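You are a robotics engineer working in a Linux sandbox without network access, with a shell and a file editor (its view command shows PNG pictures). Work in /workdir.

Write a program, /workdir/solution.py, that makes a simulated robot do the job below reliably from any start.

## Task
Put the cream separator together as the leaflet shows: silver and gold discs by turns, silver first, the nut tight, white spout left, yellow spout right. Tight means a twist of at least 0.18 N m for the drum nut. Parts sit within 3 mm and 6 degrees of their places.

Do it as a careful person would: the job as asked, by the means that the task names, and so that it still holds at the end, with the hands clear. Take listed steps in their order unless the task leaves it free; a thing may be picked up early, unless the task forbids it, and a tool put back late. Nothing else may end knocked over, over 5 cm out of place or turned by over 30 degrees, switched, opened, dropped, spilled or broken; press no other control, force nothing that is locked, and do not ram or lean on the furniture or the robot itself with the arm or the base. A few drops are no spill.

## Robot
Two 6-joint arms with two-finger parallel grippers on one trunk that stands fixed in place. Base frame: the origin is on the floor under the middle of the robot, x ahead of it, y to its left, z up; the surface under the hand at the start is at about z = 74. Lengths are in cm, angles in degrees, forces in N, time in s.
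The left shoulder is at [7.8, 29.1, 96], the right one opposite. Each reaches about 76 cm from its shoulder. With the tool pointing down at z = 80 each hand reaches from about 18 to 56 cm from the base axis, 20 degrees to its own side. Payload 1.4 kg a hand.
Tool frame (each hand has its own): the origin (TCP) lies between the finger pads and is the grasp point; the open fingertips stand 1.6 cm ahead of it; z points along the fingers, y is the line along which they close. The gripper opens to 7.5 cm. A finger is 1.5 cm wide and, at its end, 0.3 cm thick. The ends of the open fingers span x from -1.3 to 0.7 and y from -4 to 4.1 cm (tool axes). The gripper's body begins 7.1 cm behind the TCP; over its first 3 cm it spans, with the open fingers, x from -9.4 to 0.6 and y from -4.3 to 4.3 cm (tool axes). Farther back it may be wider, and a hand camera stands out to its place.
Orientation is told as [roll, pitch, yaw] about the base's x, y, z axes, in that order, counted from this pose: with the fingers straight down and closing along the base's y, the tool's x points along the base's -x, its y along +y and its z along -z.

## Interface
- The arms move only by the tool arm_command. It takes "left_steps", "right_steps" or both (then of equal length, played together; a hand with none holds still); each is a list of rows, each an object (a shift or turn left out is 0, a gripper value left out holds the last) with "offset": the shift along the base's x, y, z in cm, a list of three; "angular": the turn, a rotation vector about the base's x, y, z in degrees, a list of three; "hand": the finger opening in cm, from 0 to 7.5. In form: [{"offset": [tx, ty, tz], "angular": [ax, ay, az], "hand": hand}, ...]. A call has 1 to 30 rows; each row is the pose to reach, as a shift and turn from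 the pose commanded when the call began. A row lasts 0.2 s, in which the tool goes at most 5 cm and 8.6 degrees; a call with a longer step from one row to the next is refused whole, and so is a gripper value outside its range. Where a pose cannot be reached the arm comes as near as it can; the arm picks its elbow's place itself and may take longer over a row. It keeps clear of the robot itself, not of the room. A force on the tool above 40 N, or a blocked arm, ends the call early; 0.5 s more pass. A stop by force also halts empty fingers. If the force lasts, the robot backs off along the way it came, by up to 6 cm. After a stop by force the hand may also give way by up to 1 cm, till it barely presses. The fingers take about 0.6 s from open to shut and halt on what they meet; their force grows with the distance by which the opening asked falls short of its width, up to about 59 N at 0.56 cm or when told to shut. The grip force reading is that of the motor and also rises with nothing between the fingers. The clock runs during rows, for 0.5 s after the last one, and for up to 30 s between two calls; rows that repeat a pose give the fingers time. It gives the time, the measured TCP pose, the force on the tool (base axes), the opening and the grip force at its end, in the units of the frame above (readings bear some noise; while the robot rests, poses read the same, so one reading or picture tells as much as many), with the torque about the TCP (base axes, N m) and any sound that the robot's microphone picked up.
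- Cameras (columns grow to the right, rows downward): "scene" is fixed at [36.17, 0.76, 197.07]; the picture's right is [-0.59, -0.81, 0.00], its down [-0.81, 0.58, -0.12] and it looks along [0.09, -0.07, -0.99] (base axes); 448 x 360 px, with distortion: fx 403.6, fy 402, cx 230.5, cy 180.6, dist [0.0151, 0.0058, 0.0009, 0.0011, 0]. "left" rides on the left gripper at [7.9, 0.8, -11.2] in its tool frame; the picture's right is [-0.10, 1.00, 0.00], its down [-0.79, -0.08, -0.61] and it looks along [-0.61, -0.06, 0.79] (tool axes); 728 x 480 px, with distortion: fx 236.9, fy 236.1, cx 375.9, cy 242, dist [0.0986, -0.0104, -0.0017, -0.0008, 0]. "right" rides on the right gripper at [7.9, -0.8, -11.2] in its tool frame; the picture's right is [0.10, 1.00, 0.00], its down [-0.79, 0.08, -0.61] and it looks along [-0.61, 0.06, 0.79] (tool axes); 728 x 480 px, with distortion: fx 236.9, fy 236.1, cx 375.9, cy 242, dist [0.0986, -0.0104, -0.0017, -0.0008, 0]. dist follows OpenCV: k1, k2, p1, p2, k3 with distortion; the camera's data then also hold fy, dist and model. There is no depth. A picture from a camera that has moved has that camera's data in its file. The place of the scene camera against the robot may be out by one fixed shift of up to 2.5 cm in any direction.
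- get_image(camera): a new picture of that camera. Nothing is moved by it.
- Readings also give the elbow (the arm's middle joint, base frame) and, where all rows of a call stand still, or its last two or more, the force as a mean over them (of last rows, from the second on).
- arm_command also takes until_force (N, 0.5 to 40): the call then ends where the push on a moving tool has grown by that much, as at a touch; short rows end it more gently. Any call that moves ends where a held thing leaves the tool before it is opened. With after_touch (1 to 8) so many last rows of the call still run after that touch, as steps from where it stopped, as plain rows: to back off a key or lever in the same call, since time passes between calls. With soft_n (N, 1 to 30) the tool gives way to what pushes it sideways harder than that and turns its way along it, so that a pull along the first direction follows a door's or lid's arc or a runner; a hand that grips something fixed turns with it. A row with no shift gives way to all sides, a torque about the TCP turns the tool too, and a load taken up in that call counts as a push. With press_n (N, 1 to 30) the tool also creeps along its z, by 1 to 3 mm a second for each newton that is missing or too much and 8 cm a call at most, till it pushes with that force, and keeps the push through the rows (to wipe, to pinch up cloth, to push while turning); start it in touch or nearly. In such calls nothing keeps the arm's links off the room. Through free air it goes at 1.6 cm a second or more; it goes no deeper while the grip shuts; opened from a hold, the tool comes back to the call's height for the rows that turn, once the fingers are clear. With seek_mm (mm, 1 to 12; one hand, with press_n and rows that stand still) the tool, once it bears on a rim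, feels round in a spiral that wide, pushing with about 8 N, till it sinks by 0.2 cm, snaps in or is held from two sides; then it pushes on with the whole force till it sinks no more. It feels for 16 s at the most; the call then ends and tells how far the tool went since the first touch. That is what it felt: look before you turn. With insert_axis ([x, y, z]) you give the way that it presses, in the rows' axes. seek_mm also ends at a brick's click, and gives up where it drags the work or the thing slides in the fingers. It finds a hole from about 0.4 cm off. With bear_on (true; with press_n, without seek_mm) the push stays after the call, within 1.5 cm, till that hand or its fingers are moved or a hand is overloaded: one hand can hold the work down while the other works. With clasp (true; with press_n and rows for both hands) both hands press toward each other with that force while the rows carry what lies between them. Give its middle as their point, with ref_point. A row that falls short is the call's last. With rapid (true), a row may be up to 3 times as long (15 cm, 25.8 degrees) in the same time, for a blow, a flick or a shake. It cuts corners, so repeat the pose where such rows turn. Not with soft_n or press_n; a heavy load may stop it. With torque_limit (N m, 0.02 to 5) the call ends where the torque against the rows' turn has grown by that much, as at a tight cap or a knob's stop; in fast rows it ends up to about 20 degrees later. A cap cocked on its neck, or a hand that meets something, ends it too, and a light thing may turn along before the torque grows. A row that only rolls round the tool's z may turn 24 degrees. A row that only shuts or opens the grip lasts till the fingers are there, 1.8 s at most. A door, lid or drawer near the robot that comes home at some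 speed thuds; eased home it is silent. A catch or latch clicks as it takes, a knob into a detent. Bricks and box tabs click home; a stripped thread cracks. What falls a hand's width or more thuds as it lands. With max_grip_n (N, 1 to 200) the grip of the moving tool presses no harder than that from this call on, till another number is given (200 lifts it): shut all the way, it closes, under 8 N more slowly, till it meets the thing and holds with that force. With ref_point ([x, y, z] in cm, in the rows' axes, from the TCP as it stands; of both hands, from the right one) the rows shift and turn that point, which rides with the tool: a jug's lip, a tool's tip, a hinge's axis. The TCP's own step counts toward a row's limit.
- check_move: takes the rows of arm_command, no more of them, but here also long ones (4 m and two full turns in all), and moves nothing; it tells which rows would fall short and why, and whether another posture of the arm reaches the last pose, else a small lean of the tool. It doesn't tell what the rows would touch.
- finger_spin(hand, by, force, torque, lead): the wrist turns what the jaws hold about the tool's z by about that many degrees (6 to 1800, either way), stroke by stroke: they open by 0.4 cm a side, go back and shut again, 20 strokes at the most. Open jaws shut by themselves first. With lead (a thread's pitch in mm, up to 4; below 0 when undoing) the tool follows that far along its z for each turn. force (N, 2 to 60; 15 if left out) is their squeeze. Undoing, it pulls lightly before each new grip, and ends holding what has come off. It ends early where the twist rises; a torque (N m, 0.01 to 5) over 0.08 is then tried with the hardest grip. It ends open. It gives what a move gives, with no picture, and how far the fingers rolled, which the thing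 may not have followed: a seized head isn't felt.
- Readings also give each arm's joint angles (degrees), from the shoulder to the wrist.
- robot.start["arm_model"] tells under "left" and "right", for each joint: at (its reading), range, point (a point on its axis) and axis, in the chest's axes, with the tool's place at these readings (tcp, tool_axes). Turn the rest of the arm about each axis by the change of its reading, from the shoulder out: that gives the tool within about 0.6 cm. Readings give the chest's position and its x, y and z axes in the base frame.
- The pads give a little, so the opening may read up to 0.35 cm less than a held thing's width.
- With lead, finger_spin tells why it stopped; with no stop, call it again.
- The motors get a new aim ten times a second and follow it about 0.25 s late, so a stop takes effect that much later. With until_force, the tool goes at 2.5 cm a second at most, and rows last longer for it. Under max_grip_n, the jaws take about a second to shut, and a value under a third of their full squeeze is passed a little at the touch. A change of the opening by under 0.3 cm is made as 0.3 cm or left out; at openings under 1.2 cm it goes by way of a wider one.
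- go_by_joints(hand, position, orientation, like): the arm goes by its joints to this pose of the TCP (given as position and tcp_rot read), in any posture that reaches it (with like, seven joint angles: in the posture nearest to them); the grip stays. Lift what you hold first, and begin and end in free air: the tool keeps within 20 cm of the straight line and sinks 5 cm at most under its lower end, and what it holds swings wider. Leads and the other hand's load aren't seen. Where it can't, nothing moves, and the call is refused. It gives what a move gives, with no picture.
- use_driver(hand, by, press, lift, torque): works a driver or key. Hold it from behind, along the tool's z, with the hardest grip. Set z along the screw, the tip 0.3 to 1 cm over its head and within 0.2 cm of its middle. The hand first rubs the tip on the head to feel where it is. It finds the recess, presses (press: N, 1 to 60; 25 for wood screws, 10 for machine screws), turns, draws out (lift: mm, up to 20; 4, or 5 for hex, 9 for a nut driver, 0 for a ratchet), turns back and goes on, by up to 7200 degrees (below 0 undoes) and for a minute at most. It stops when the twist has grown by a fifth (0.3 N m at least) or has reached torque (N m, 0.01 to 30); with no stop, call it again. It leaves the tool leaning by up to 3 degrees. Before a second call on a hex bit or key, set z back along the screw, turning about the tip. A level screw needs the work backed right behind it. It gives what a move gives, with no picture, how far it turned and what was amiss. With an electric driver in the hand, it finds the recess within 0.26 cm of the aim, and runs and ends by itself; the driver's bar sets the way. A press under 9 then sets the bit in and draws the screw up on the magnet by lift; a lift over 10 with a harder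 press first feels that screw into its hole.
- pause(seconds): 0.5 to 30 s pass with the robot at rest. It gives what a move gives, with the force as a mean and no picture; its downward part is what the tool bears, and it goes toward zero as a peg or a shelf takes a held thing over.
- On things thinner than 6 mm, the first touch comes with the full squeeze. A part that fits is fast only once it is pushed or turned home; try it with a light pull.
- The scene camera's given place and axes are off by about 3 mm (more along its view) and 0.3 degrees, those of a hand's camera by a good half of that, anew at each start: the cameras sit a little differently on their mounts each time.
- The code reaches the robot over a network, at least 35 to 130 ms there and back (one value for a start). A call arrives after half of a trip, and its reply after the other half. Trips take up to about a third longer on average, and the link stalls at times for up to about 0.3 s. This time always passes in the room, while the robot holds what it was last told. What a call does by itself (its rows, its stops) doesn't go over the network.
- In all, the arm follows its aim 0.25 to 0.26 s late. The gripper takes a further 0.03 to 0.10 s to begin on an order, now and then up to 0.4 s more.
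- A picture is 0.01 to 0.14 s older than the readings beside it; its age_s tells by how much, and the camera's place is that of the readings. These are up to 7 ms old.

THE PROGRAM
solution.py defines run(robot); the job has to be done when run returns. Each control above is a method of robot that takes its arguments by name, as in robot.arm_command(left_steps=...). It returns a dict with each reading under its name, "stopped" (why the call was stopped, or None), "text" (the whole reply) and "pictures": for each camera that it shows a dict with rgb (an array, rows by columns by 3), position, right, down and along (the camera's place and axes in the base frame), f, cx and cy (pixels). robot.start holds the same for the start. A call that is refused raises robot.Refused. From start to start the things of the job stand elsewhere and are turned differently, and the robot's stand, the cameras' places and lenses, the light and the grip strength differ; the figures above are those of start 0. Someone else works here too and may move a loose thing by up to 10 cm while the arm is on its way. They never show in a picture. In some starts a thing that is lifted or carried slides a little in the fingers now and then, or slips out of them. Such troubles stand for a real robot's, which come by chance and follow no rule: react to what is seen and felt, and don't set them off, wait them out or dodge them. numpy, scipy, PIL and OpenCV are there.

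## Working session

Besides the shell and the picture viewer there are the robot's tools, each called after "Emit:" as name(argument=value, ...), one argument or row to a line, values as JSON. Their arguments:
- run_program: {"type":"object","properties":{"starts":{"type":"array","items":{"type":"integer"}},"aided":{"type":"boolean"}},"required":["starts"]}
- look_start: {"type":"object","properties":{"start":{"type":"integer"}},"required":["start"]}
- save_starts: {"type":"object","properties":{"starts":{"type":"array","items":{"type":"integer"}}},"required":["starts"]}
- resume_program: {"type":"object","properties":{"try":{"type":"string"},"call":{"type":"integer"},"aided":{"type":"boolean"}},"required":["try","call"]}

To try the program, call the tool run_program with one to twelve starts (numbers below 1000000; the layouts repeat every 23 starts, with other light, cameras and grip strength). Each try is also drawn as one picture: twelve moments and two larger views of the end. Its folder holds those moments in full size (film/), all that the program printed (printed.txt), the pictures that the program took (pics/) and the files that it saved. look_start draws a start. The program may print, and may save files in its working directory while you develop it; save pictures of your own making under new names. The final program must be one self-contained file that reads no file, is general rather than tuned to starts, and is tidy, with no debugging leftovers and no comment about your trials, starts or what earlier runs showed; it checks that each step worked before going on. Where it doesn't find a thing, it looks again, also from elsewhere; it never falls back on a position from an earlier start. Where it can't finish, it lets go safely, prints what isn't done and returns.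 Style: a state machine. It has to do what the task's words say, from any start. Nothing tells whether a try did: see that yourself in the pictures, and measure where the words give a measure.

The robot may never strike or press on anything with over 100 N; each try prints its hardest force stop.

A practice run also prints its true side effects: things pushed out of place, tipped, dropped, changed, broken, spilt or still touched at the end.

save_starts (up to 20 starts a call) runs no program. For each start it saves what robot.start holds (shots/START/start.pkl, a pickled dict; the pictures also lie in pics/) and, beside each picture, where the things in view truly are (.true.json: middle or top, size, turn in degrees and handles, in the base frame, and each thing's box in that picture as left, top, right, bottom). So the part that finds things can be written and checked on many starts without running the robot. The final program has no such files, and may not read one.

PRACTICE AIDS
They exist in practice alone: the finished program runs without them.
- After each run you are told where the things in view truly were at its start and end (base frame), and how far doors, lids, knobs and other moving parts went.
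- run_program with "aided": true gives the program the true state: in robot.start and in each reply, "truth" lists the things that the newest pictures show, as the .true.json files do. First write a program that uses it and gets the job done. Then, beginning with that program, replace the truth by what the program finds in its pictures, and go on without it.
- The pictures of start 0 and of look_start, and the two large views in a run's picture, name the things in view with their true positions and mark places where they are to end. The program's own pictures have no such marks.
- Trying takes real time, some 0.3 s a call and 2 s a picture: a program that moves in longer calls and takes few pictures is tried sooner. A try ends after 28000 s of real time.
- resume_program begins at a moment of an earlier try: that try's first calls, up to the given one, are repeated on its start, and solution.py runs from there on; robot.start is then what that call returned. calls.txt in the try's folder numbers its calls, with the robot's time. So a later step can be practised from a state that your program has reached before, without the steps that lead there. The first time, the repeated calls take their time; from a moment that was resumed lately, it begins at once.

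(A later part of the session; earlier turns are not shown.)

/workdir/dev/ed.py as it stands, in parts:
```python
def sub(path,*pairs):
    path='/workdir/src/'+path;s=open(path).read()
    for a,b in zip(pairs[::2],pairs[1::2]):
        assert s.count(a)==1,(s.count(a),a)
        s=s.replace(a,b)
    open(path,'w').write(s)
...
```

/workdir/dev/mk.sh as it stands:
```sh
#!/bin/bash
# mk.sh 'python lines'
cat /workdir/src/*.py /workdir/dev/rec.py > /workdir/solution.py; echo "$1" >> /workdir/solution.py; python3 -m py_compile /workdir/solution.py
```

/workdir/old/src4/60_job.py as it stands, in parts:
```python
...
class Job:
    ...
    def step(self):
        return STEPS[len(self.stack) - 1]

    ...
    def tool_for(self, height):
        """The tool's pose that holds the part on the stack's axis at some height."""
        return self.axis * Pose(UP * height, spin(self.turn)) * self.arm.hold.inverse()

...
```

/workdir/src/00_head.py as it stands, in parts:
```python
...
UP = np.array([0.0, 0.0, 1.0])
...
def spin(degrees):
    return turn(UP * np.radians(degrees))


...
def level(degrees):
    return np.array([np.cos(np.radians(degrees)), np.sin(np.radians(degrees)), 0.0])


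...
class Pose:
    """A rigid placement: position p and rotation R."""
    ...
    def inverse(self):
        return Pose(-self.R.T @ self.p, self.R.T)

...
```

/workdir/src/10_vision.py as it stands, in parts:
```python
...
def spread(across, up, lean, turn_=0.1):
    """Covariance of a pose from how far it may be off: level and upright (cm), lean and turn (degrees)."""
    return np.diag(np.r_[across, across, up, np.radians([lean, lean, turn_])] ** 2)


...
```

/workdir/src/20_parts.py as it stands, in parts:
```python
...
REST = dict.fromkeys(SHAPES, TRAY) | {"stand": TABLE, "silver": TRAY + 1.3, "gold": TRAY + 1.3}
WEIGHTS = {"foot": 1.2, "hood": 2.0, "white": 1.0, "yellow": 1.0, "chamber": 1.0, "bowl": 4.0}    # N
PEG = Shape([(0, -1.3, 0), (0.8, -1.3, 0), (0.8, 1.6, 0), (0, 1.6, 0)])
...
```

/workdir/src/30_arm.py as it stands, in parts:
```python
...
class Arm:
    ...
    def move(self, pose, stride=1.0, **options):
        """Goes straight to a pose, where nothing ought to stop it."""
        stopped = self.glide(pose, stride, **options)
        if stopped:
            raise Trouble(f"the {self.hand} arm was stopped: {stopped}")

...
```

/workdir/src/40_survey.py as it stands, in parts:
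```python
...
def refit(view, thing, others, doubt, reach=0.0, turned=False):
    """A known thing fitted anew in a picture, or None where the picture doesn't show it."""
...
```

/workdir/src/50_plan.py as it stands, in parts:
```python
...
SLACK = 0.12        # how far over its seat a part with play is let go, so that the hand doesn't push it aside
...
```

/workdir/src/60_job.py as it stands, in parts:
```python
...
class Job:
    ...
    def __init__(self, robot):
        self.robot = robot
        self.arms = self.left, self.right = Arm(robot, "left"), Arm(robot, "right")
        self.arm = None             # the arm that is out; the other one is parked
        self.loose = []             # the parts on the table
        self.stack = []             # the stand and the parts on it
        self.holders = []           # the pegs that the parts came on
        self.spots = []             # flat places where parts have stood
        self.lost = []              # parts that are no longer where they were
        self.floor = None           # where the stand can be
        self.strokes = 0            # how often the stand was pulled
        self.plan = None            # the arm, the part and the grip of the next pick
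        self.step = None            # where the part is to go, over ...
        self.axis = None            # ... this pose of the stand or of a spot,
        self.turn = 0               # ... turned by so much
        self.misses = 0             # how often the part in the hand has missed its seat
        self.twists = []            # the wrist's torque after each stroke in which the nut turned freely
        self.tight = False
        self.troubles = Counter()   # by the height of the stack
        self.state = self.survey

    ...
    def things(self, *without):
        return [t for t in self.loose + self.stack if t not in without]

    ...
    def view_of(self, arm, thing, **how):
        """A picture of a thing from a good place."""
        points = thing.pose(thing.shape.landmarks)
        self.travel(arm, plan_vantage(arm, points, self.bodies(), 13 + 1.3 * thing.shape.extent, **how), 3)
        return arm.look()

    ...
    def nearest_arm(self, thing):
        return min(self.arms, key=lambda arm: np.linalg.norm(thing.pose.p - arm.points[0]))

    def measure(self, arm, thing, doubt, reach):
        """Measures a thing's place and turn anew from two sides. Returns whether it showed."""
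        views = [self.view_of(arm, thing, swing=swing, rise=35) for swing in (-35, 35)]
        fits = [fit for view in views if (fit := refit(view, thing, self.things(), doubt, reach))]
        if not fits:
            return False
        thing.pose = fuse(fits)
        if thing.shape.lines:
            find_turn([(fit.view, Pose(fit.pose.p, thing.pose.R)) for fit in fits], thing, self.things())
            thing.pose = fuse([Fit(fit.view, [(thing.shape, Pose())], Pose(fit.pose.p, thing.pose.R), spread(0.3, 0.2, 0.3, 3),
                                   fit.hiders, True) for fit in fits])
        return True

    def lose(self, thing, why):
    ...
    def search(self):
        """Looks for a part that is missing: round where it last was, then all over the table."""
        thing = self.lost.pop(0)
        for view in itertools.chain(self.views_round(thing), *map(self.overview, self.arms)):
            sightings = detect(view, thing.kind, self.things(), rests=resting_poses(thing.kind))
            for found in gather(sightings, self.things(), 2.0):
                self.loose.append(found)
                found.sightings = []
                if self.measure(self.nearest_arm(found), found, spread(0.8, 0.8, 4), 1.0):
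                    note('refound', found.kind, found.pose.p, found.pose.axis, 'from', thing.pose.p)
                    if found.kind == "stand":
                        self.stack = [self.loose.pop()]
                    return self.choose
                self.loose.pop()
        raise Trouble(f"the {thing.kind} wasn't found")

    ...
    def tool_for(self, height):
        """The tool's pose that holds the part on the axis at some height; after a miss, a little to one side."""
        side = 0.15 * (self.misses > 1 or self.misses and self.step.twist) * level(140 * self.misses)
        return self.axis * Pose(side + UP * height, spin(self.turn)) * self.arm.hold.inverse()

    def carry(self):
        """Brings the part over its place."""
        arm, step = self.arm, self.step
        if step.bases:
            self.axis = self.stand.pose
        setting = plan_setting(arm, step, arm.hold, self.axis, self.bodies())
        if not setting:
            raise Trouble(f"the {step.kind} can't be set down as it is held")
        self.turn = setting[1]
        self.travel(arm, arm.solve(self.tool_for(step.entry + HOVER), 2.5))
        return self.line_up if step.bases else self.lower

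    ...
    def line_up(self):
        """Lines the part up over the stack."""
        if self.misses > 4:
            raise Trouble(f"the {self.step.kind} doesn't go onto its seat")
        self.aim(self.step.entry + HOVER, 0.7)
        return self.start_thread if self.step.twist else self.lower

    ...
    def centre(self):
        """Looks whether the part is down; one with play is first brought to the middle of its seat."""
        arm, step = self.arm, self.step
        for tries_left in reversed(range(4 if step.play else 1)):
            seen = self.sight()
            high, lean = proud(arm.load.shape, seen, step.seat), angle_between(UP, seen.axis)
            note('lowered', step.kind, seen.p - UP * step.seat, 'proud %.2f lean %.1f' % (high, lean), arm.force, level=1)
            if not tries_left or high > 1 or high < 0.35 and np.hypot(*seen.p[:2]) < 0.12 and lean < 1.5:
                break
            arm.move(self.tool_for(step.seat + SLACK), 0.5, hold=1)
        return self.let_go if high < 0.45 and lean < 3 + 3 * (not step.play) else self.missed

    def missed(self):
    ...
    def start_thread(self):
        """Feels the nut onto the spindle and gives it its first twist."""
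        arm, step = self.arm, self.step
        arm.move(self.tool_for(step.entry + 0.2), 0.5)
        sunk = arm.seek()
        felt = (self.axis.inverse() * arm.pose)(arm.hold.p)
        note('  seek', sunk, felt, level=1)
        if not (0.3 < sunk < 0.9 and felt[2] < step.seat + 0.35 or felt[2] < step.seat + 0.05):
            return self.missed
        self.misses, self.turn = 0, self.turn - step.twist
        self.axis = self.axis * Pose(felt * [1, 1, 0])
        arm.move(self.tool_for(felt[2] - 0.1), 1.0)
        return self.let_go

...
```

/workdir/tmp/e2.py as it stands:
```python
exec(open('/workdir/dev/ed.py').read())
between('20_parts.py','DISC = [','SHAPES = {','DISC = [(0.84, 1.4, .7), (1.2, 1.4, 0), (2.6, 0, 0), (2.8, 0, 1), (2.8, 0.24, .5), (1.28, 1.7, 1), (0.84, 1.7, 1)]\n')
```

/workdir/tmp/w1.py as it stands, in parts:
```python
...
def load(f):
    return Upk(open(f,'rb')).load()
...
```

```bash
cd /workdir; cat > tmp/c1.py <<'E'
import pickle, numpy as np
np.set_printoptions(suppress=True, linewidth=200, precision=2)
d=pickle.load(open('runs/034_start1/data.pkl','rb'))
for i,(n,k,r) in enumerate(d['log']):
    if n=='arm_command' and 14<i<31:
        rows=k['right_steps']
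        print(845+i,len(rows),np.array(rows[-1]['offset']),np.array(rows[-1]['angular']),'|',np.array(r['right_position']),np.array(r['right_tcp_rot']),np.array(r['right_joint angles']))
E
python3 tmp/c1.py; sed -n 1,60p dev/lib.py | cut -c1-220
```

```text
860 2 [ 0.08 -0.14 -0.15] [-0.04  1.32  0.67] | [ 37.3   -2.82 111.87] [ -0.3 -35.5  37.9] [41.6 15.9  0.  57.8 70.8 92.4  3. ]
861 2 [ 0.22  0.15 -0.01] [ 0.86 -1.2  -0.24] | [ 37.09  -2.86 111.45] [ -0.3 -35.4  38.1] [41.8 14.9  0.  60.2 69.5 92.4  3. ]
862 2 [ 0.03 -0.03 -0.45] [ 0.   -0.01 -0.27] | [ 37.07  -2.88 111.05] [ -0.3 -35.6  38. ] [41.8 14.1  0.  62.5 67.8 92.4  3. ]
863 2 [-0.03  0.04 -0.45] [0.01 0.02 0.39] | [ 37.29  -2.76 110.64] [ -0.1 -36.4  37.9] [41.6 13.2  0.  64.9 65.5 92.3  3. ]
864 2 [ 0.15 -0.05 -0.67] [-0.46  0.   -0.57] | [ 37.29  -2.61 109.77] [ -0.3 -35.8  38.1] [41.9 13.1  0.  67.  64.1 92.5  3.1]
865 1 [-0.15  0.05 -0.23] [0.51 0.03 0.41] | [ 37.29  -2.64 109.56] [ -0.1 -35.9  38. ] [41.8 12.8  0.  67.9 63.4 92.3  3. ]
866 1 [ 0.11 -0.13 -0.44] [-0.38 -0.34 -0.44] | [ 37.3   -2.7  109.16] [ -0.2 -36.   38. ] [41.8 12.2  0.  69.7 62.2 92.5  3.1]
867 1 [-0.06  0.08 -0.45] [0.23 0.19 0.05] | [ 37.16  -2.59 108.75] [ -0.3 -36.1  38.2] [42.  11.7  0.  71.4 60.9 92.6  3.1]
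869 2 [-0.37 -0.16 -0.29] [-1.23  1.37 -0.33] | [ 37.25  -2.58 108.74] [ -0.6 -35.6  38.3] [42.1 12.3  0.  70.4 61.7 92.9  3.1]
871 2 [-0.07  0.05  0.03] [0.27 0.39 0.75] | [ 37.28  -2.65 108.74] [ -0.4 -35.6  38.1] [41.9 12.3  0.  70.4 61.7 92.6  3.1]
873 2 [ 0.02 -0.1   0.02] [0.07 0.05 0.15] | [ 37.28  -2.68 108.79] [ -0.3 -35.6  38. ] [41.8 12.3  0.  70.3 61.8 92.5  3. ]
875 1 [0.3  0.18 0.14] [ 0.44 -0.95 -0.74] | [ 37.24  -2.63 108.65] [ -0.4 -35.6  38.1] [41.9 12.2  0.  70.8 61.5 92.6  3.1]
import pickle,json,sys,glob,time,os
for f in sorted(glob.glob('/workdir/src/*.py')): exec(compile(open(f).read(),f,'exec'))
np.set_printoptions(suppress=True,linewidth=200,precision=2)
NAMES={'cream separator stand':'stand','drum foot':'foot','silver cone disc':'silver','gold cone disc':'gold','blue neck disc':'neck','drum hood':'hood','white milk spout':'white','yellow cream spout':'yellow','float cha
def conv(t):
    k=NAMES[t['name']];p=np.array(t['centre'],float);p[2]=t['foot_top_z'][0];y=t['yaw']
    if k=='white': y+=180
    if k=='stand': y+=90
    if k in('white','yellow'): p-=3.85*level(y)
    if k=='stand': p-=3.0*level(y)
    return [k,Pose(p,spin(y)),t]
def truth(s):
    T={}
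    for c in ['scene','left','right']:
        for t in json.load(open(f'/workdir/shots/{s}/pics/000_{c}.true.json'))['things']: T[tuple(t['centre'])]=t
    return [conv(t) for t in T.values()]
def loadviews(run):
    d=pickle.load(open(run+'/data.pkl','rb'));V=[]
    for p in d['pics']:
        h=p['cam'];v=View(p['pic'],h if h!='scene' else None,p['read'].get(h+'_grip_width'));v.hand=h;v.read=p['read'];v.given=v.pose;V.append(v)
    return V,d
def aimed(v,X,rad,S,traces=(),gam=0.7):
    C=v.pose.p;d=np.array(X)-C;D=np.linalg.norm(d);z=d/D
    x=unit(np.cross(z,UP));y=np.cross(z,x)
    g=(np.arange(S)-S/2+.5)/(S/2)*rad/D;a,b=np.meshgrid(g,g)
    m=v.project(C+z+a[...,None]*x+b[...,None]*y).astype(np.float32)
    im=cv2.remap(v.rgb[:,:,::-1].copy(),m,None,cv2.INTER_CUBIC);im=(255*(im/255.)**gam).astype(np.uint8)
    for P in traces:
        c=(P-C)@np.array([x,y,z]).T;uv=c[:,:2]/c[:,2:]*D/rad*S/2+S/2-.5
        for u in uv: cv2.circle(im,(int(u[0]*8),int(u[1]*8)),7,(255,0,255),-1,cv2.LINE_AA,3)
    return im
def sheet(ims,cols=4,name='/workdir/tmp/a.png'):
    ims=list(ims);cols=min(cols,len(ims))
    while len(ims)%cols: ims.append(ims[0]*0)
    cv2.imwrite(name,np.vstack([np.hstack(ims[i:i+cols]) for i in range(0,len(ims),cols)]))
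def label(im,t): cv2.putText(im,str(t),(4,16),0,0.5,(0,255,0),2);return im
def replay(run,n=None):
    d=pickle.load(open(run+'/data.pkl','rb'))
    class R: start=d['start']
    arms={h:Arm(R,h) for h in('left','right')};V=[]
    for p in d['pics'][:n]:
        if p['cam']=='scene': V.append(View(p['pic']));continue
        a=arms[p['cam']];R.get_image=staticmethod(lambda camera:{'pictures':{camera:p['pic']}});a.opening=p['read'][a.hand+'_grip_width'];a.q=a.joints(a.read_pose(p['read']));V.append(a.look());V[-1].read=p['read'];V[-1]
    return list(arms.values()),V,d
_src=open('/workdir/src/40_survey.py').read()
_c=_src[_src.index('def calibrate'):_src.index('def refit')].replace('def calibrate','def anchored').replace("            add(columns_of[thing], np.eye(6)","""            if hasattr(thing,'true'):
                off[:2]=(thing.pose.p-thing.true.p)[:2];firm[:2]=.06**-2
                if thing.kind not in('gold','silver','hood','stand','foot'): firm[:3]=[10,10,1]
            elif thing.kind in('bowl','plug'): firm[2]=1
            add(columns_of[thing], np.eye(6)""")
exec(_c)
def attach(T,G):
    for t in T:
        g=min([g for g in G if g[0]==t.kind],key=lambda g:np.linalg.norm(g[1].p-t.pose.p),default=None)
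        if g and np.linalg.norm(g[1].p-t.pose.p)<3 and angle_between(UP,t.pose.axis)<3: t.true=g[1]
def geofit(items,shape,fixed=(),blur=1.,free=0.):
    # items (view,pose,hiders); ties equal coordinates; per-item free shift with sd `free`
    pr=shape.profile;idx={};M=np.array([[idx.setdefault(('r',r),len(idx)),idx.setdefault(('z',z),len(idx))] for r,z,w in pr]);keys=list(idx);n=len(keys)
    H=np.diag([1e8 if k[1]==0 or k in fixed else 100. for k in keys]);g=np.zeros(n);ms=[]
    for v,P,hd in items:
```

```bash
cd /workdir; cat dev/ed.py; cat > tmp/e1.py <<'E'
import sys; sys.path.insert(0,'/workdir/dev')
from ed import *
sub('20_parts','WEIGHTS = {"foot": 1.2, "hood": 2.0, "white": 1.0, "yellow": 1.0, "chamber": 1.0, "bowl": 4.0}','WEIGHTS = {"foot": 1.6, "hood": 1.7, "white": 0.9, "yellow": 0.9, "chamber": 0.9, "bowl": 3.4}')
sub('60_job','''    def measure(self, arm, thing, doubt, reach):
        """Measures a thing's place and turn anew from two sides. Returns whether it showed."""
        views = [self.view_of(arm, thing, swing=swing, rise=35) for swing in (-35, 35)]
        fits = [fit for view in views if (fit := refit(view, thing, self.things(), doubt, reach))]
        if not fits:
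            return False
''','''    def measure(self, arm, thing, doubt, reach):
        """Measures a thing's place and turn anew from two sides. Returns from how many it showed."""
        fits = []
        for swing in (-35, 35):
            with suppress(NoWay):
                fit = refit(self.view_of(arm, thing, swing=swing, rise=35), thing, self.things(), doubt, reach)
                fits += [fit] if fit else []
        if not fits:
            return 0
''','''                                   fit.hiders, True) for fit in fits])
        return True
''','''                                   fit.hiders, True) for fit in fits])
        return len(fits)
''','''                if self.measure(self.nearest_arm(found), found, spread(0.8, 0.8, 4), 1.0):''','''                if self.measure(self.nearest_arm(found), found, spread(0.8, 0.8, 4), 1.0) == 2:''',
'''        self.misses = 0             # how often the part in the hand has missed its seat
''','''        self.misses = 0             # how often the part in the hand has missed its seat
        self.trim = np.zeros(3)     # how far beside the axis the hand aims, against a miss that stays
''','''        return self.axis * Pose(side + UP * height, spin(self.turn)) * self.arm.hold.inverse()''','''        return self.axis * Pose(side + self.trim + UP * height, spin(self.turn)) * self.arm.hold.inverse()''',
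'''                break
            arm.move(self.tool_for(step.seat + SLACK), 0.5, hold=1)
        return self.let_go''','''                break
            if tries_left < 3:
                self.trim -= 0.7 * seen.p * [1, 1, 0]
            arm.move(self.tool_for(step.seat + SLACK), 0.5, hold=1)
        self.trim = np.zeros(3)
        return self.let_go''')
E
python3 tmp/e1.py; dev/mk.sh ''
```

```text
def sub(path,*pairs):
    path='/workdir/src/'+path;s=open(path).read()
    for a,b in zip(pairs[::2],pairs[1::2]):
        assert s.count(a)==1,(s.count(a),a)
        s=s.replace(a,b)
    open(path,'w').write(s)
def between(path,a,b,new):
    path='/workdir/src/'+path;s=open(path).read();i=s.index(a);j=s.index(b,i+1) if b else len(s)
    open(path,'w').write(s[:i]+new+s[j:])
Traceback (most recent call last):
  File "/workdir/tmp/e1.py", line 3, in <module>
    sub('20_parts','WEIGHTS = {"foot": 1.2, "hood": 2.0, "white": 1.0, "yellow": 1.0, "chamber": 1.0, "bowl": 4.0}','WEIGHTS = {"foot": 1.6, "hood": 1.7, "white": 0.9, "yellow": 0.9, "chamber": 0.9, "bowl": 3.4}')
    ~~~^^^^^^^^^^^^^^^^^^^^^^^^^^^^^^^^^^^^^^^^^^^^^^^^^^^^^^^^^^^^^^^^^^^^^^^^^^^^^^^^^^^^^^^^^^^^^^^^^^^^^^^^^^^^^^^^^^^^^^^^^^^^^^^^^^^^^^^^^^^^^^^^^^^^^^^^^^^^^^^^^^^^^^^^^^^^^^^^^^^^^^^^^^^^^^^^^^^^^^^^^^^^^^
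  File "/workdir/dev/ed.py", line 2, in sub
    path='/workdir/src/'+path;s=open(path).read()
                                ~~~~^^^^^^
FileNotFoundError: [Errno 2] No such file or directory: '/workdir/src/20_parts'
```

```bash
cd /workdir; sed -i "s/'20_parts'/'20_parts.py'/; s/'60_job'/'60_job.py'/" tmp/e1.py; python3 tmp/e1.py; cat > tmp/e2.py <<'E'
import sys; sys.path.insert(0,'/workdir/dev')
from ed import *
sub('60_job.py','''        self.trim = np.zeros(3)
        return self.let_go''','''        return self.let_go''',
'''        self.trim = np.zeros(3)     # how far beside the axis the hand aims, against a miss that stays
''','''        self.trim = np.zeros(3)     # how far beside the axis the hand aims
''','''at some height; after a miss, a little to one side."""
        side = 0.15 * (self.misses > 1 or self.misses and self.step.twist) * level(140 * self.misses)
        return self.axis * Pose(side + self.trim + UP''','''at some height."""
        return self.axis * Pose(self.trim + UP''',
'''        self.turn = setting[1]
''','''        self.turn, self.trim = setting[1], np.zeros(3)
''','''        """Lines the part up over the stack."""
''','''        """Lines the part up over the stack; after misses, a little to one side."""
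''','''onto its seat")
''','''onto its seat")
        self.trim = 0.15 * (self.misses > (0 if self.step.twist else 1)) * level(140 * self.misses)
''','''        self.axis = self.axis * Pose(felt * [1, 1, 0])
''','''        self.trim = felt * [1, 1, 0]
''','''        self.misses, self.turn = 0, self.turn - step.twist
''','''        self.turn -= step.twist
''')
E
python3 tmp/e2.py; dev/mk.sh ''; grep -n "trim" src/60_job.py
```

```text
46:        self.trim = np.zeros(3)     # how far beside the axis the hand aims
393:        return self.axis * Pose(self.trim + UP * height, spin(self.turn)) * self.arm.hold.inverse()
403:        self.turn, self.trim = setting[1], np.zeros(3)
431:        self.trim = 0.15 * (self.misses > (0 if self.step.twist else 1)) * level(140 * self.misses)
471:                self.trim -= 0.7 * seen.p * [1, 1, 0]
492:        self.trim = felt * [1, 1, 0]
```

Emit:
run_program(
  starts=[3,4,6,7,13,15],
  aided=true,
)

```text
start 3: the program ran to its end; ended at 968 s after 644 calls; force stops 3, the hardest at 54 N; side effects: none; picture: runs/035_start3/film.png
truly, at the start (base frame, cm): cream separator stand middle [56.7, -6.2, 79.9], turned 159.0 degrees; drum foot middle [39.9, 16.0, 79.6], turned 163.0 degrees; silver cone disc middle [47.5, 33.1, 76.9], turned -91.0 degrees; gold cone disc middle [39.0, 42.0, 76.9], turned -91.0 degrees; silver cone disc middle [63.9, 13.5, 76.9], turned -91.0 degrees; gold cone disc middle [56.2, 32.9, 76.9], turned -91.0 degrees; silver cone disc middle [56.4, 41.6, 76.9], turned -91.0 degrees; gold cone disc middle [47.3, 24.4, 76.9], turned -91.0 degrees; silver cone disc middle [64.1, 22.5, 76.9], turned -91.0 degrees; gold cone disc middle [47.7, 41.8, 76.9], turned -91.0 degrees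; silver cone disc middle [56.0, 24.2, 76.9], turned -91.0 degrees; blue neck disc middle [38.6, 24.6, 76.2], turned -91.0 degrees; drum hood middle [52.5, 12.7, 78.4], turned 179.0 degrees; white milk spout middle [38.5, -49.2, 77.6], turned -90.0 degrees; yellow cream spout middle [50.5, -32.4, 77.1], turned -90.0 degrees; float chamber middle [73.6, -33.4, 76.6], turned -9.0 degrees
truly, at the end (base frame, cm): cream separator stand middle [40.1, -9.5, 79.9], turned -89.0 degrees; drum foot middle [37.0, -9.5, 88.8], turned 91.0 degrees; drum hood middle [37.0, -9.5, 88.6], turned 146.0 degrees; white milk spout middle [38.5, -49.2, 77.6], turned -90.0 degrees; yellow cream spout middle [50.5, -32.4, 77.1], turned -90.0 degrees; float chamber middle [73.6, -33.4, 76.6], turned -9.0 degrees; red float middle [37.5, -27.0, 76.1], turned -90.0 degrees; milk tank middle [55.4, -51.6, 79.0], turned 93.0 degrees; milk stopper middle [39.0, -35.0, 80.2], turned -90.0 degrees; drum nut middle [33.8, 35.4, 75.3], turned 124.0 degrees; spout drying board middle [52.0, -41.0, 75.6], turned -90.0 degrees; disc drying board middle [51.2, 27.2, 76.1], turned -91.0 degrees
stand at [37.24 -9.53 74.1 ] 1.97 goal [37. -9.] strokes 8
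pick: the nut isn't where it was
refound nut [33.95 35.53 74.91] [-0.43  0.    0.9 ] from [34.06 35.65 73.53]
pick: the fingers didn't get round the nut
pick: the fingers didn't get round the nut
pick: the fingers didn't get round the nut
pick: the fingers didn't get round the nut
pick: the fingers didn't get round the nut
pick: the fingers didn't get round the nut
pick: the fingers didn't get round the nut
Not done: nut, white, yellow, chamber, float, bowl, plug, tightening the nut
calls 644 pics 138 cpu 70

start 4: the program ran to its end; ended at 1431 s after 869 calls; force stops 0; side effects: none; picture: runs/035_start4/film.png
truly, at the start (base frame, cm): cream separator stand middle [55.0, -13.4, 79.9], turned -91.0 degrees; drum foot middle [37.2, 10.3, 79.6], turned -84.0 degrees; silver cone disc middle [41.0, 27.8, 76.9], turned -81.0 degrees; gold cone disc middle [31.0, 34.9, 76.9], turned -81.0 degrees; silver cone disc middle [60.8, 11.5, 76.9], turned -81.0 degrees; gold cone disc middle [49.6, 29.2, 76.9], turned -81.0 degrees; silver cone disc middle [48.2, 37.8, 76.9], turned -81.0 degrees; gold cone disc middle [42.5, 19.2, 76.9], turned -81.0 degrees; silver cone disc middle [59.3, 20.4, 76.9], turned -81.0 degrees; gold cone disc middle [39.6, 36.4, 76.9], turned -81.0 degrees; silver cone disc middle [51.0, 20.7, 76.9], turned -81.0 degrees; blue neck disc middle [30.8, 17.9, 76.2], turned -61.0 degrees; drum hood middle [53.5, 5.3, 78.4], turned 83.0 degrees; white milk spout middle [34.8, -60.7, 77.6], turned 100.0 degrees; yellow cream spout middle [46.7, -37.3, 77.1], turned -88.0 degrees; float chamber middle [66.1, -35.2, 76.8], turned -158.0 degrees
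truly, at the end (base frame, cm): cream separator stand middle [37.3, -9.0, 79.9], turned -89.0 degrees; drum foot middle [34.2, -9.0, 88.8], turned -89.0 degrees; drum hood middle [34.3, -9.0, 88.6], turned 53.0 degrees; white milk spout middle [37.0, -67.1, 77.6], turned 109.0 degrees; yellow cream spout middle [45.5, -42.2, 77.1], turned -80.0 degrees; float chamber middle [64.3, -37.4, 76.8], turned -150.0 degrees; red float middle [31.2, -37.0, 76.1], turned 6.0 degrees; milk tank middle [61.0, -64.0, 79.0], turned 99.0 degrees; milk stopper middle [34.8, -47.2, 80.2], turned -91.0 degrees; drum nut middle [31.7, 27.2, 75.5], turned -27.0 degrees; spout drying board middle [48.5, -50.5, 75.6], turned -80.0 degrees; disc drying board middle [45.7, 22.7, 76.1], turned -81.0 degrees
stand at [34.27 -9.07 74.25] -0.63 goal [34.  -9.5] strokes 7
pick: the gold isn't where it was
refound gold [42.39 19.28 76.25] [0.   0.01 1.  ] from [ 31.07 -72.97  76.1 ]
search: the nut wasn't found
search: the nut wasn't found
search: the nut wasn't found
search: the nut wasn't found
search: the nut wasn't found
search: the nut wasn't found
search: the nut wasn't found
search: the nut wasn't found
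Not done: nut, white, yellow, chamber, float, bowl, plug, tightening the nut
calls 869 pics 269 cpu 81

start 6: the program ran to its end; ended at 796 s after 459 calls; force stops 0; side effects: none; picture: runs/035_start6/film.png
truly, at the start (base frame, cm): cream separator stand middle [53.3, -6.6, 79.9], turned -19.0 degrees; drum foot middle [36.5, 11.4, 79.6], turned -117.0 degrees; silver cone disc middle [40.1, 33.4, 76.9], turned -88.0 degrees; gold cone disc middle [31.1, 41.8, 76.9], turned -88.0 degrees; silver cone disc middle [57.6, 14.8, 76.9], turned -88.0 degrees; gold cone disc middle [48.8, 33.8, 76.9], turned -88.0 degrees; silver cone disc middle [48.5, 42.5, 76.9], turned -88.0 degrees; gold cone disc middle [40.4, 24.7, 76.9], turned -88.0 degrees; silver cone disc middle [57.3, 23.8, 76.9], turned -88.0 degrees; gold cone disc middle [39.8, 42.1, 76.9], turned -88.0 degrees; silver cone disc middle [49.1, 25.1, 76.9], turned -88.0 degrees; blue neck disc middle [26.0, 20.7, 76.0], turned 32.0 degrees; drum hood middle [46.4, 13.3, 78.4], turned -102.0 degrees; white milk spout middle [34.6, -49.1, 77.6], turned -89.0 degrees; yellow cream spout middle [46.3, -32.0, 77.1], turned -89.0 degrees; float chamber middle [67.0, -29.5, 76.8], turned 163.0 degrees
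truly, at the end (base frame, cm): cream separator stand middle [38.0, -10.1, 79.9], turned -86.0 degrees; drum foot middle [36.5, 11.4, 79.6], turned -117.0 degrees; silver cone disc middle [40.1, 33.4, 76.9], turned -88.0 degrees; gold cone disc middle [31.1, 41.8, 76.9], turned -88.0 degrees; silver cone disc middle [57.6, 14.8, 76.9], turned -88.0 degrees; gold cone disc middle [48.8, 33.8, 76.9], turned -88.0 degrees; silver cone disc middle [48.5, 42.5, 76.9], turned -88.0 degrees; gold cone disc middle [40.4, 24.7, 76.9], turned -88.0 degrees; silver cone disc middle [57.3, 23.8, 76.9], turned -88.0 degrees; gold cone disc middle [39.8, 42.1, 76.9], turned -88.0 degrees; silver cone disc middle [49.1, 25.1, 76.9], turned -88.0 degrees; blue neck disc middle [26.0, 20.7, 76.0], turned 32.0 degrees; drum hood middle [46.4, 13.3, 78.4], turned -102.0 degrees; white milk spout middle [34.6, -49.1, 77.6], turned -89.0 degrees; yellow cream spout middle [46.3, -32.0, 77.1], turned -89.0 degrees; float chamber middle [67.0, -29.5, 76.8], turned 163.0 degrees
stand at [ 34.99 -10.19  74.23] 1.67 goal [34. -9.] strokes 4
search: the foot wasn't found
search: the foot wasn't found
search: the foot wasn't found
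search: the foot wasn't found
search: the foot wasn't found
search: the foot wasn't found
search: the foot wasn't found
search: the foot wasn't found
Not done: foot, silver, gold, silver, gold, silver, gold, silver, gold, silver, neck, hood, nut, white, yellow, chamber, float, bowl, plug, tightening the nut
calls 459 pics 178 cpu 53

start 7: the program ran to its end; ended at 810 s after 468 calls; force stops 0; side effects: none; picture: runs/035_start7/film.png
truly, at the start (base frame, cm): cream separator stand middle [53.7, -2.1, 79.9], turned -12.0 degrees; drum foot middle [31.0, 15.8, 79.4], turned -24.0 degrees; silver cone disc middle [46.0, 37.9, 76.9], turned -91.0 degrees; gold cone disc middle [37.4, 46.8, 76.9], turned -91.0 degrees; silver cone disc middle [62.6, 18.4, 76.9], turned -91.0 degrees; gold cone disc middle [54.7, 37.8, 76.9], turned -91.0 degrees; silver cone disc middle [54.8, 46.5, 76.9], turned -91.0 degrees; gold cone disc middle [45.9, 29.2, 76.9], turned -91.0 degrees; silver cone disc middle [62.7, 27.4, 76.9], turned -91.0 degrees; gold cone disc middle [46.1, 46.6, 76.9], turned -91.0 degrees; silver cone disc middle [54.6, 29.1, 76.9], turned -91.0 degrees; blue neck disc middle [37.2, 29.4, 76.2], turned -91.0 degrees; drum hood middle [51.6, 18.6, 78.4], turned -91.0 degrees; white milk spout middle [38.3, -45.6, 77.6], turned -2.0 degrees; yellow cream spout middle [49.1, -27.8, 77.1], turned -91.0 degrees; float chamber middle [69.1, -25.9, 76.8], turned -75.0 degrees
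truly, at the end (base frame, cm): cream separator stand middle [40.7, -8.0, 79.9], turned -86.0 degrees; drum foot middle [31.0, 15.8, 79.4], turned -24.0 degrees; silver cone disc middle [46.0, 37.9, 76.9], turned -91.0 degrees; gold cone disc middle [37.4, 46.8, 76.9], turned -91.0 degrees; silver cone disc middle [62.6, 18.4, 76.9], turned -91.0 degrees; gold cone disc middle [54.7, 37.8, 76.9], turned -91.0 degrees; silver cone disc middle [54.8, 46.5, 76.9], turned -91.0 degrees; gold cone disc middle [45.9, 29.2, 76.9], turned -91.0 degrees; silver cone disc middle [62.7, 27.4, 76.9], turned -91.0 degrees; gold cone disc middle [46.1, 46.6, 76.9], turned -91.0 degrees; silver cone disc middle [54.6, 29.1, 76.9], turned -91.0 degrees; blue neck disc middle [37.2, 29.4, 76.2], turned -91.0 degrees; drum hood middle [51.6, 18.6, 78.4], turned -91.0 degrees; white milk spout middle [38.3, -45.6, 77.6], turned -2.0 degrees; yellow cream spout middle [49.1, -27.8, 77.1], turned -91.0 degrees; float chamber middle [69.1, -25.9, 76.8], turned -75.0 degrees
stand at [37.93 -8.   74.  ] 1.93 goal [37.  -7.5] strokes 4
search: the foot wasn't found
search: the foot wasn't found
search: the foot wasn't found
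search: the foot wasn't found
search: the foot wasn't found
search: the foot wasn't found
search: the foot wasn't found
search: the foot wasn't found
Not done: foot, silver, gold, silver, gold, silver, gold, silver, gold, silver, neck, hood, nut, white, yellow, chamber, float, bowl, plug, tightening the nut
calls 468 pics 186 cpu 55

start 13: the program ran to its end; ended at 1258 s after 768 calls; force stops 0; side effects: sep disc6 on the floor; picture: runs/035_start13/film.png
truly, at the start (base frame, cm): cream separator stand middle [52.0, -7.1, 79.9], turned -179.0 degrees; drum foot middle [41.6, 14.4, 79.6], turned 82.0 degrees; silver cone disc middle [45.7, 33.8, 76.9], turned -90.0 degrees; gold cone disc middle [37.0, 42.5, 76.9], turned -90.0 degrees; silver cone disc middle [62.5, 14.5, 76.9], turned -90.0 degrees; gold cone disc middle [54.4, 33.8, 76.9], turned -90.0 degrees; silver cone disc middle [54.4, 42.5, 76.9], turned -90.0 degrees; gold cone disc middle [45.7, 25.1, 76.9], turned -90.0 degrees; silver cone disc middle [62.5, 23.5, 76.9], turned -90.0 degrees; gold cone disc middle [45.7, 42.5, 76.9], turned -90.0 degrees; silver cone disc middle [54.4, 25.1, 76.9], turned -90.0 degrees; blue neck disc middle [31.1, 24.1, 76.0], turned 89.0 degrees; drum hood middle [52.9, 10.9, 78.4], turned -103.0 degrees; white milk spout middle [39.6, -54.7, 77.6], turned 83.0 degrees; yellow cream spout middle [49.5, -33.2, 77.1], turned -91.0 degrees; float chamber middle [71.7, -38.5, 76.7], turned -98.0 degrees
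truly, at the end (base frame, cm): cream separator stand middle [40.3, -7.3, 79.9], turned -86.0 degrees; drum foot middle [37.3, -7.5, 88.8], turned 94.0 degrees; silver cone disc middle [37.4, -7.5, 85.9], turned -138.0 degrees; gold cone disc middle [37.4, -7.5, 86.3], turned -163.0 degrees; silver cone disc middle [37.4, -7.6, 88.3], turned -124.0 degrees; gold cone disc middle [37.4, -7.5, 88.7], turned -140.0 degrees; silver cone disc middle [37.4, -7.5, 87.5], turned -155.0 degrees; gold cone disc middle [37.4, -7.5, 87.1], turned -134.0 degrees; silver cone disc middle [19.8, 30.8, 0.8], turned -109.0 degrees; gold cone disc middle [37.4, -7.5, 87.9], turned -154.0 degrees; silver cone disc middle [37.4, -7.5, 86.7], turned -133.0 degrees; blue neck disc middle [31.1, 24.1, 76.0], turned 89.0 degrees; drum hood middle [52.9, 10.9, 78.4], turned -103.0 degrees; white milk spout middle [39.6, -54.7, 77.6], turned 83.0 degrees; yellow cream spout middle [49.5, -33.2, 77.1], turned -91.0 degrees; float chamber middle [71.7, -38.5, 76.7], turned -98.0 degrees
stand at [37.54 -7.4  74.17] 1.66 goal [37.  -7.5] strokes 5
line_up: the stack isn't where it was
search: the silver wasn't found
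search: the silver wasn't found
search: the silver wasn't found
search: the silver wasn't found
search: the silver wasn't found
search: the silver wasn't found
search: the silver wasn't found
search: the silver wasn't found
search: the silver wasn't found
Not done: silver, neck, hood, nut, white, yellow, chamber, float, bowl, plug, tightening the nut
calls 768 pics 251 cpu 86

start 15: the program ran to its end; ended at 838 s after 498 calls; force stops 0; side effects: none; picture: runs/035_start15/film.png
truly, at the start (base frame, cm): cream separator stand middle [56.2, -8.7, 79.9], turned 97.0 degrees; drum foot middle [35.0, 10.4, 79.6], turned -7.0 degrees; silver cone disc middle [45.0, 34.0, 76.9], turned -85.0 degrees; gold cone disc middle [35.6, 42.0, 76.9], turned -85.0 degrees; silver cone disc middle [63.2, 16.1, 76.9], turned -85.0 degrees; gold cone disc middle [53.6, 34.7, 76.9], turned -85.0 degrees; silver cone disc middle [52.9, 43.4, 76.9], turned -85.0 degrees; gold cone disc middle [45.6, 25.3, 76.9], turned -85.0 degrees; silver cone disc middle [62.5, 25.1, 76.9], turned -85.0 degrees; gold cone disc middle [44.3, 42.7, 76.9], turned -85.0 degrees; silver cone disc middle [54.3, 26.0, 76.9], turned -85.0 degrees; blue neck disc middle [31.0, 25.0, 76.0], turned -19.0 degrees; drum hood middle [47.0, 12.4, 78.4], turned -133.0 degrees; white milk spout middle [38.5, -49.2, 77.6], turned -90.0 degrees; yellow cream spout middle [53.7, -25.8, 77.1], turned 1.0 degrees; float chamber middle [73.4, -29.7, 76.6], turned 155.0 degrees
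truly, at the end (base frame, cm): cream separator stand middle [40.4, -9.2, 79.9], turned -89.0 degrees; drum foot middle [35.0, 10.4, 79.6], turned -7.0 degrees; silver cone disc middle [45.0, 34.0, 76.9], turned -85.0 degrees; gold cone disc middle [35.6, 42.0, 76.9], turned -85.0 degrees; silver cone disc middle [63.2, 16.1, 76.9], turned -85.0 degrees; gold cone disc middle [53.6, 34.7, 76.9], turned -85.0 degrees; silver cone disc middle [52.9, 43.4, 76.9], turned -85.0 degrees; gold cone disc middle [45.6, 25.3, 76.9], turned -85.0 degrees; silver cone disc middle [62.5, 25.1, 76.9], turned -85.0 degrees; gold cone disc middle [44.3, 42.7, 76.9], turned -85.0 degrees; silver cone disc middle [54.3, 26.0, 76.9], turned -85.0 degrees; blue neck disc middle [31.0, 25.0, 76.0], turned -19.0 degrees; drum hood middle [47.0, 12.4, 78.4], turned -133.0 degrees; white milk spout middle [38.5, -49.2, 77.6], turned -90.0 degrees; yellow cream spout middle [53.7, -25.8, 77.1], turned 1.0 degrees; float chamber middle [73.4, -29.7, 76.6], turned 155.0 degrees
stand at [37.29 -9.22 74.35] 1.33 goal [37. -9.] strokes 6
search: the foot wasn't found
search: the foot wasn't found
search: the foot wasn't found
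search: the foot wasn't found
search: the foot wasn't found
search: the foot wasn't found
search: the foot wasn't found
search: the foot wasn't found
Not done: foot, silver, gold, silver, gold, silver, gold, silver, gold, silver, neck, hood, nut, white, yellow, chamber, float, bowl, plug, tightening the nut
calls 498 pics 186 cpu 58
```

```bash
ls /workdir/runs | tail -7
```

```text
034_start1
035_start13
035_start15
035_start3
035_start4
035_start6
035_start7
```

```bash
cd /workdir; cat dev/pic.py | cut -c1-250; for s in 6 7 15; do head -3 runs/035_start$s/log.txt | cut -c1-900; done; grep -n -B30 -A25 "STATE recover" runs/035_start13/log.txt | head -80 | cut -c1-170
```

```text
import sys,pickle,cv2,numpy as np,glob
# pic.py run idx,.. [scale cols x0,y0,x1,y1] : pictures with fitted traces
d=pickle.load(open(glob.glob('/workdir/runs/'+sys.argv[1]+'*/data.pkl')[0],'rb'))
A=sys.argv+[None]*5
idx=[int(x) for x in A[2].split(',')];sc=float(A[3] or 1);cols=int(A[4] or 2);box=[int(x) for x in (A[5] or '0,0,728,330').split(',')]
ims=[]
for i in idx:
    p=d['pics'][i];im=p['pic']['rgb'][:,:,::-1]
    if im.shape[1]!=728: im=np.pad(im,((0,120),(0,280),(0,0)))
    im=cv2.resize((255*(im[box[1]:box[3],box[0]:box[2]]/255.)**.8).astype(np.uint8),None,fx=sc,fy=sc,interpolation=cv2.INTER_CUBIC)
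    F=p.get('fits',[]) if not A[6] else []
    for (m,px),c in zip(F[-3:],[(255,0,255),(0,255,0),(255,255,0)]):
        for u in (px-box[:2]+.5)*sc-.5: cv2.circle(im,(int(u[0]*8),int(u[1]*8)),7,c,-1,cv2.LINE_AA,3)
    cv2.putText(im,'%d %s %s'%(i,p.get('state',''),[float(f[0]) for f in F[-3:]]),(5,16),0,0.5,(0,255,0),2);ims.append(im)
while len(ims)%cols: ims.append(ims[0]*0)
cv2.imwrite('/workdir/tmp/a.png',np.vstack([np.hstack(ims[i:i+cols]) for i in range(0,len(ims),cols)]))
38 found 18 [('chamber', [66.9, -29.8, 74.6], 1), ('stand', [52.3, -9.5, 74.0], 0), ('yellow', [46.0, -28.3, 74.8], 1), ('silver', [49.2, 25.1, 76.1], 0), ('hood', [46.4, 13.3, 74.8], 0), ('gold', [48.9, 33.9, 76.1], 0), ('silver', [57.4, 23.8, 76.0], 1), ('silver', [40.2, 33.6, 76.1], 0), ('silver', [57.7, 14.8, 76.0], 1), ('float', [31.5, -24.0, 74.9], 0), ('neck', [26.2, 20.8, 74.8], 11), ('gold', [39.9, 42.3, 76.1], 0), ('gold', [40.5, 24.8, 76.1], 0), ('silver', [48.6, 42.6, 76.1], 0), ('gold', [31.1, 42.0, 76.1], 0), ('nut', [31.4, 33.3, 74.8], 0), ('white', [34.3, -53.0, 75.0], 1), ('bowl', [67.4, -54.5, 74.7], 1)]
38 STATE choose 1 pic 18
38 STATE move_stand 1 pic 18
38 found 18 [('stand', [53.2, -5.1, 74.0], 0), ('chamber', [69.1, -26.2, 74.7], 0), ('yellow', [49.1, -24.0, 74.8], 0), ('hood', [51.9, 18.7, 74.8], 0), ('silver', [55.1, 29.2, 76.1], 0), ('silver', [63.2, 27.5, 76.0], 0), ('gold', [55.3, 38.0, 76.1], 0), ('float', [35.5, -24.9, 74.9], 0), ('neck', [37.6, 29.6, 74.8], 0), ('silver', [63.0, 18.4, 76.1], 0), ('gold', [46.4, 29.4, 76.1], 0), ('silver', [46.5, 38.2, 76.1], 0), ('gold', [46.7, 46.9, 76.1], 0), ('gold', [38.0, 47.1, 76.1], 0), ('silver', [55.5, 46.7, 76.1], 0), ('nut', [37.4, 36.6, 74.8], 0), ('white', [41.9, -45.8, 75.0], 0), ('bowl', [69.4, -46.1, 74.9], 0)]
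38 STATE choose 1 pic 18
38 STATE move_stand 1 pic 18
38 found 18 [('yellow', [49.7, -26.1, 74.8], 1), ('stand', [59.1, -8.5, 73.9], 1), ('chamber', [73.2, -30.0, 74.2], 8), ('gold', [53.4, 34.7, 76.1], 1), ('silver', [54.1, 26.0, 76.1], 0), ('gold', [45.4, 25.3, 76.1], 0), ('silver', [62.3, 25.1, 76.0], 1), ('silver', [44.8, 34.0, 76.1], 0), ('neck', [31.0, 25.0, 74.8], 12), ('gold', [44.1, 42.7, 76.1], 0), ('float', [36.0, -24.2, 75.0], 0), ('gold', [35.4, 42.1, 76.1], 0), ('silver', [63.0, 16.1, 76.0], 0), ('plug', [38.7, -35.2, 75.2], 1), ('silver', [52.8, 43.4, 76.1], 0), ('hood', [46.8, 12.4, 74.8], 0), ('nut', [35.7, 36.5, 74.8], 0), ('white', [38.2, -53.3, 75.1], 1)]
38 STATE choose 1 pic 18
38 STATE move_stand 1 pic 18
258-331   in hand [ 0.15  0.01 -0.08] [ 0.08  0.63 -0.06] m 0.79 w 114 o 5.53
259-331 STATE carry 7 pic 76
260-333 STATE line_up 7 pic 76
261-334   in hand [ 0.01  0.03 -0.03] [-0.53  0.15  0.16] m 0.72 w 115 o 5.53
262-334   stack [ 0.01 -0.04  0.08] lean 0.6 m 0.75 w 316 [0.03 0.03 0.04]
263-334   lined [-0.05 -0.21  0.05] lean 1.20
264-335 STATE lower 7 pic 77
265-336   low 19.46 [ 0.03  0.02 19.51] [ 2.2 -2.3  0.4]
266-337   low 18.42 [-0.01  0.09 18.5 ] [ 1.7 -1.7 -0.4]
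267-338   low 17.38 [-0.06 -0.04 17.55] [ 1.8 -1.8  0.8]
268-339   low 16.33 [-0.08  0.01 16.34] [ 2.5 -2.6 -0.7]
269-340   low 15.29 [ 0.01 -0.01 15.42] [ 1.  -0.7  0.6]
270-341   low 14.25 [-0.1   0.02 14.21] [-0.7 -0.6  0. ]
271-341 STATE let_go 7 pic 77
272-344 STATE check 8 pic 77
273-345   stack [-0.21 -0.2   0.09] lean 0.5 m 0.74 w 383 [0.02 0.02 0.03]
274-345 placed gold [ 0.02  0.   -0.01] lean 0.6 off 0.0 m 0.73 w 80
275-345 STATE choose 8 pic 78
276-345 STATE pick 8 pic 78
277-345 pick silver left [62.89 23.53 76.05] tilt 25.00 
278-348   seen silver [ 0.21 -0.11 -0.03] m 0.57 lean 0.7
279-350   seen silver [ 0.14  0.11 -0.06] m 0.61 lean 0.2
280-351   at grip [-0.33  0.04  0.11] None
281-352   width 5.50
282-355   in hand [-0.61 -0.1  -0.07] [ 2.92  4.05 -0.84] m 0.47 w 103 o 5.50
283-355 STATE carry 8 pic 81
284-356 STATE line_up 8 pic 81
285-357   in hand [-0.07  0.14 -0.13] [-3.53 -3.76 -0.47] m 0.73 w 104 o 5.50
286-357   stack [ 0.34  0.2  -0.69] lean 0.2 m 0.18 w 321 [0.03 0.05 0.06]
287-357   stack [ 1.79 -2.17  1.2 ] lean 0.1 m 0.28 w 358 [0.03 0.03 0.04]
288:357 STATE recover 8 pic 82
289-357 STATE put_aside 8 pic 82
290-359 STATE set_down 8 pic 82
291:360 STATE recover 8 pic 82
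292-363 STATE choose 8 pic 82
293-363 STATE search 8 pic 82
294:407 STATE recover 8 pic 102
295-409 STATE choose 8 pic 102
296-409 STATE pick 8 pic 102
297-409 pick silver left [62.82 14.49 76.03] tilt 30.00 
298-413   seen silver [ 0.15  0.15 -0.06] m 0.65 lean 0.2
299-417   seen silver [ 0.06  0.01 -0.02] m 0.68 lean 0.3
300-418   at grip [-0.32 -0.   -0.03] None
301-419   width 5.55
302-422   in hand [0.   0.03 0.08] [-0.5   0.74 -0.01] m 0.74 w 105 o 5.55
303-422 STATE carry 8 pic 105
304-423 STATE line_up 8 pic 105
305-424   in hand [ 0.   -0.    0.01] [ 0.26  0.13 -0.13] m 0.66 w 105 o 5.55
306-424   stack [ 0.04 -0.01  0.  ] lean 0.5 m 0.73 w 318 [0.03 0.04 0.03]
307-424   lined [-0.13 -0.08  0.09] lean 0.59
308-425 STATE lower 8 pic 106
309-426   low 19.33 [ 0.01  0.13 19.17] [ 1.4 -1.5 -0.4]
310-427   low 18.16 [-0.05  0.07 18.  ] [ 0.4 -0.8  0.7]
311-428   low 16.99 [ 0.    0.1  17.02] [ 1.5 -0.9  1. ]
312-429   low 15.82 [ 0.01 -0.01 15.82] [-0.5 -0.6  1.1]
313-430   low 14.65 [-0.1  -0.05 14.53] [ 0.6 -0.8  1.4]
314-430 STATE let_go 8 pic 106
315-433 STATE check 9 pic 106
316-434   stack [-0.24 -0.24  0.06] lean 0.5 m 0.72 w 364 [0.02 0.03 0.03]
317-434 placed silver [0.   0.01 0.04] lean 0.2 off 0.0 m 0.73 w 84
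318-434 STATE choose 9 pic 107
319-434 STATE pick 9 pic 107
320-434 pick gold left [54.78 33.91 76.08] tilt 20.00 
321-437   seen gold [ 0.09  0.03 -0.11] m 0.74 lean 0.3
322-439   seen gold [-0.02 -0.    0.01] m 0.73 lean 0.6
323-440   at grip [-0.02 -0.06  0.04] None
324-441   width 5.53
325-444   in hand [ 0.11  0.03 -0.05] [-0.28  1.14 -0.05] m 0.77 w 114 o 5.53
326-444 STATE carry 9 pic 110
327-446 STATE line_up 9 pic 110
328-447   in hand [ 0.01  0.   -0.03] [ 0.13 -0.2  -0.08] m 0.71 w 113 o 5.47
329-447   stack [0.12 0.03 0.08] lean 0.5 m 0.75 w 308 [0.03 0.03 0.04]
330-447   lined [-0.5  -0.35 -0.07] lean 0.16
331-450   in hand [ 0.01  0.   -0.01] [ 0.01  0.07 -0.01] m 0.72 w 113 o 5.47
332-450   stack [-0.06 -0.14  0.06] lean 0.5 m 0.76 w 307 [0.03 0.04 0.04]
333-450   lined [-0.02 -0.09  0.08] lean 0.21
334-451 STATE lower 9 pic 112
335-452   low 19.41 [-0.02 -0.02 19.5 ] [ 0.7 -1.9  0.8]
336-453   low 18.32 [-0.03  0.12 18.19] [ 2.5 -2.1  0.4]
337-454   low 17.23 [-0.   -0.01 17.25] [ 1.4 -1.5  0.3]
```

```bash
cd /workdir; python3 dev/pic.py 035_start13 78,79,80,81 1 2; python3 - <<'E'
import pickle,numpy as np
np.set_printoptions(suppress=True, linewidth=200, precision=2)
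d=pickle.load(open('runs/035_start13/data.pkl','rb'))
for i in range(351,364):
    n,k,r=d['log'][i]
    print(i+1,n,len(k.get('left_steps',[])),r.get('left_position'),r.get('left_tcp_rot'),r.get('left_grip_width'),r.get('left_ft_force'),r.get('stopped'),[x for x in r if 'sound' in x or 'reach' in x])
print(d['log'][355][2]['text'])
E
```

```text
352 arm_command 2 [62.31, 23.72, 76.19] [-0.6, -19.7, -2.6] 5.5 [-0.5, 0.6, 0.8] None []
353 arm_command 6 [62.38, 23.73, 79.84] [-0.6, -19.9, -2.5] 5.5 [2.7, -0.2, 0.0] None []
354 arm_command 3 [61.99, 23.79, 79.93] [-0.5, -18.8, -2.5] 5.5 [2.7, -1.1, -1.0] None []
355 get_image 0 None None None None None []
356 arm_command 30 [36.45, -4.19, 93.92] [2.3, -21.0, -48.3] 5.5 [-2.7, 3.1, -1.0] None []
357 get_image 0 None None None None None []
358 arm_command 1 [35.89, -3.62, 94.29] [2.3, -19.1, -48.4] 5.5 [-0.8, 1.3, -1.7] None []
359 arm_command 3 [35.71, -3.27, 94.34] [2.3, -18.1, -48.4] 5.47 [0.4, 0.5, -0.1] None []
360 arm_command 30 [35.32, -2.63, 87.17] [2.5, -16.6, -48.3] 5.5 [-1.5, 1.5, 0.8] stopped in row 15 (left hand): the force on the tool changed by as much as was asked; the commanded pose now lies on the row's line, as far along as the tool got []
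361 arm_command 1 [35.32, -2.63, 87.18] [2.5, -16.6, -48.3] 5.47 [-1.0, 1.9, 0.5] None []
362 arm_command 2 [35.32, -2.62, 87.18] [2.6, -16.6, -48.2] 6.97 [0.3, 1.4, 0.3] None []
363 arm_command 8 [33.86, -1.32, 91.66] [2.5, -16.5, -48.3] 6.97 [0.0, -0.2, -0.5] None []
364 go_by_joints 0 [33.87, -1.28, 91.65] [2.5, -16.4, -48.3] 6.97 [0.1, -0.9, -0.2] None []
time: 550.4
left_position: [36.45, -4.19, 93.92]
left_tcp_rot: [2.3, -21.0, -48.3]
left_ft_force: [-2.7, 3.1, -1.0]
left_mean force: [-2.48, 1.97, -1.24]
left_torque: [0.03, 0.03, 0.0]
left_grip_width: 5.5
left_gripper_force: 22.0
left_joint angles: [49.2, 32.3, 0.0, 72.3, 54.5, 92.6, 0.9]
left_elbow: [16.5, 17.8, 118.29]
right_position: [27.75, -43.97, 103.1]
right_tcp_rot: [-0.4, -9.3, -32.2]
right_ft_force: [0.8, 0.1, -0.1]
right_mean force: [0.09, 0.28, 0.04]
right_torque: [0.03, 0.01, 0.03]
right_grip_width: 3.0
right_gripper_force: 0.1
right_joint angles: [-32.5, -0.9, 0.0, 92.9, 78.7, 90.4, -0.2]
right_elbow: [7.31, -30.8, 122.4]
left joints allow a turn about the tool's z of: [120.0, -120.0]
chest position: [-0.0, 0.0, 96.0]
chest axes: [[1.0, 0.0, 0.0], [0.0, 1.0, 0.0], [0.0, 0.0, 1.0]]
```

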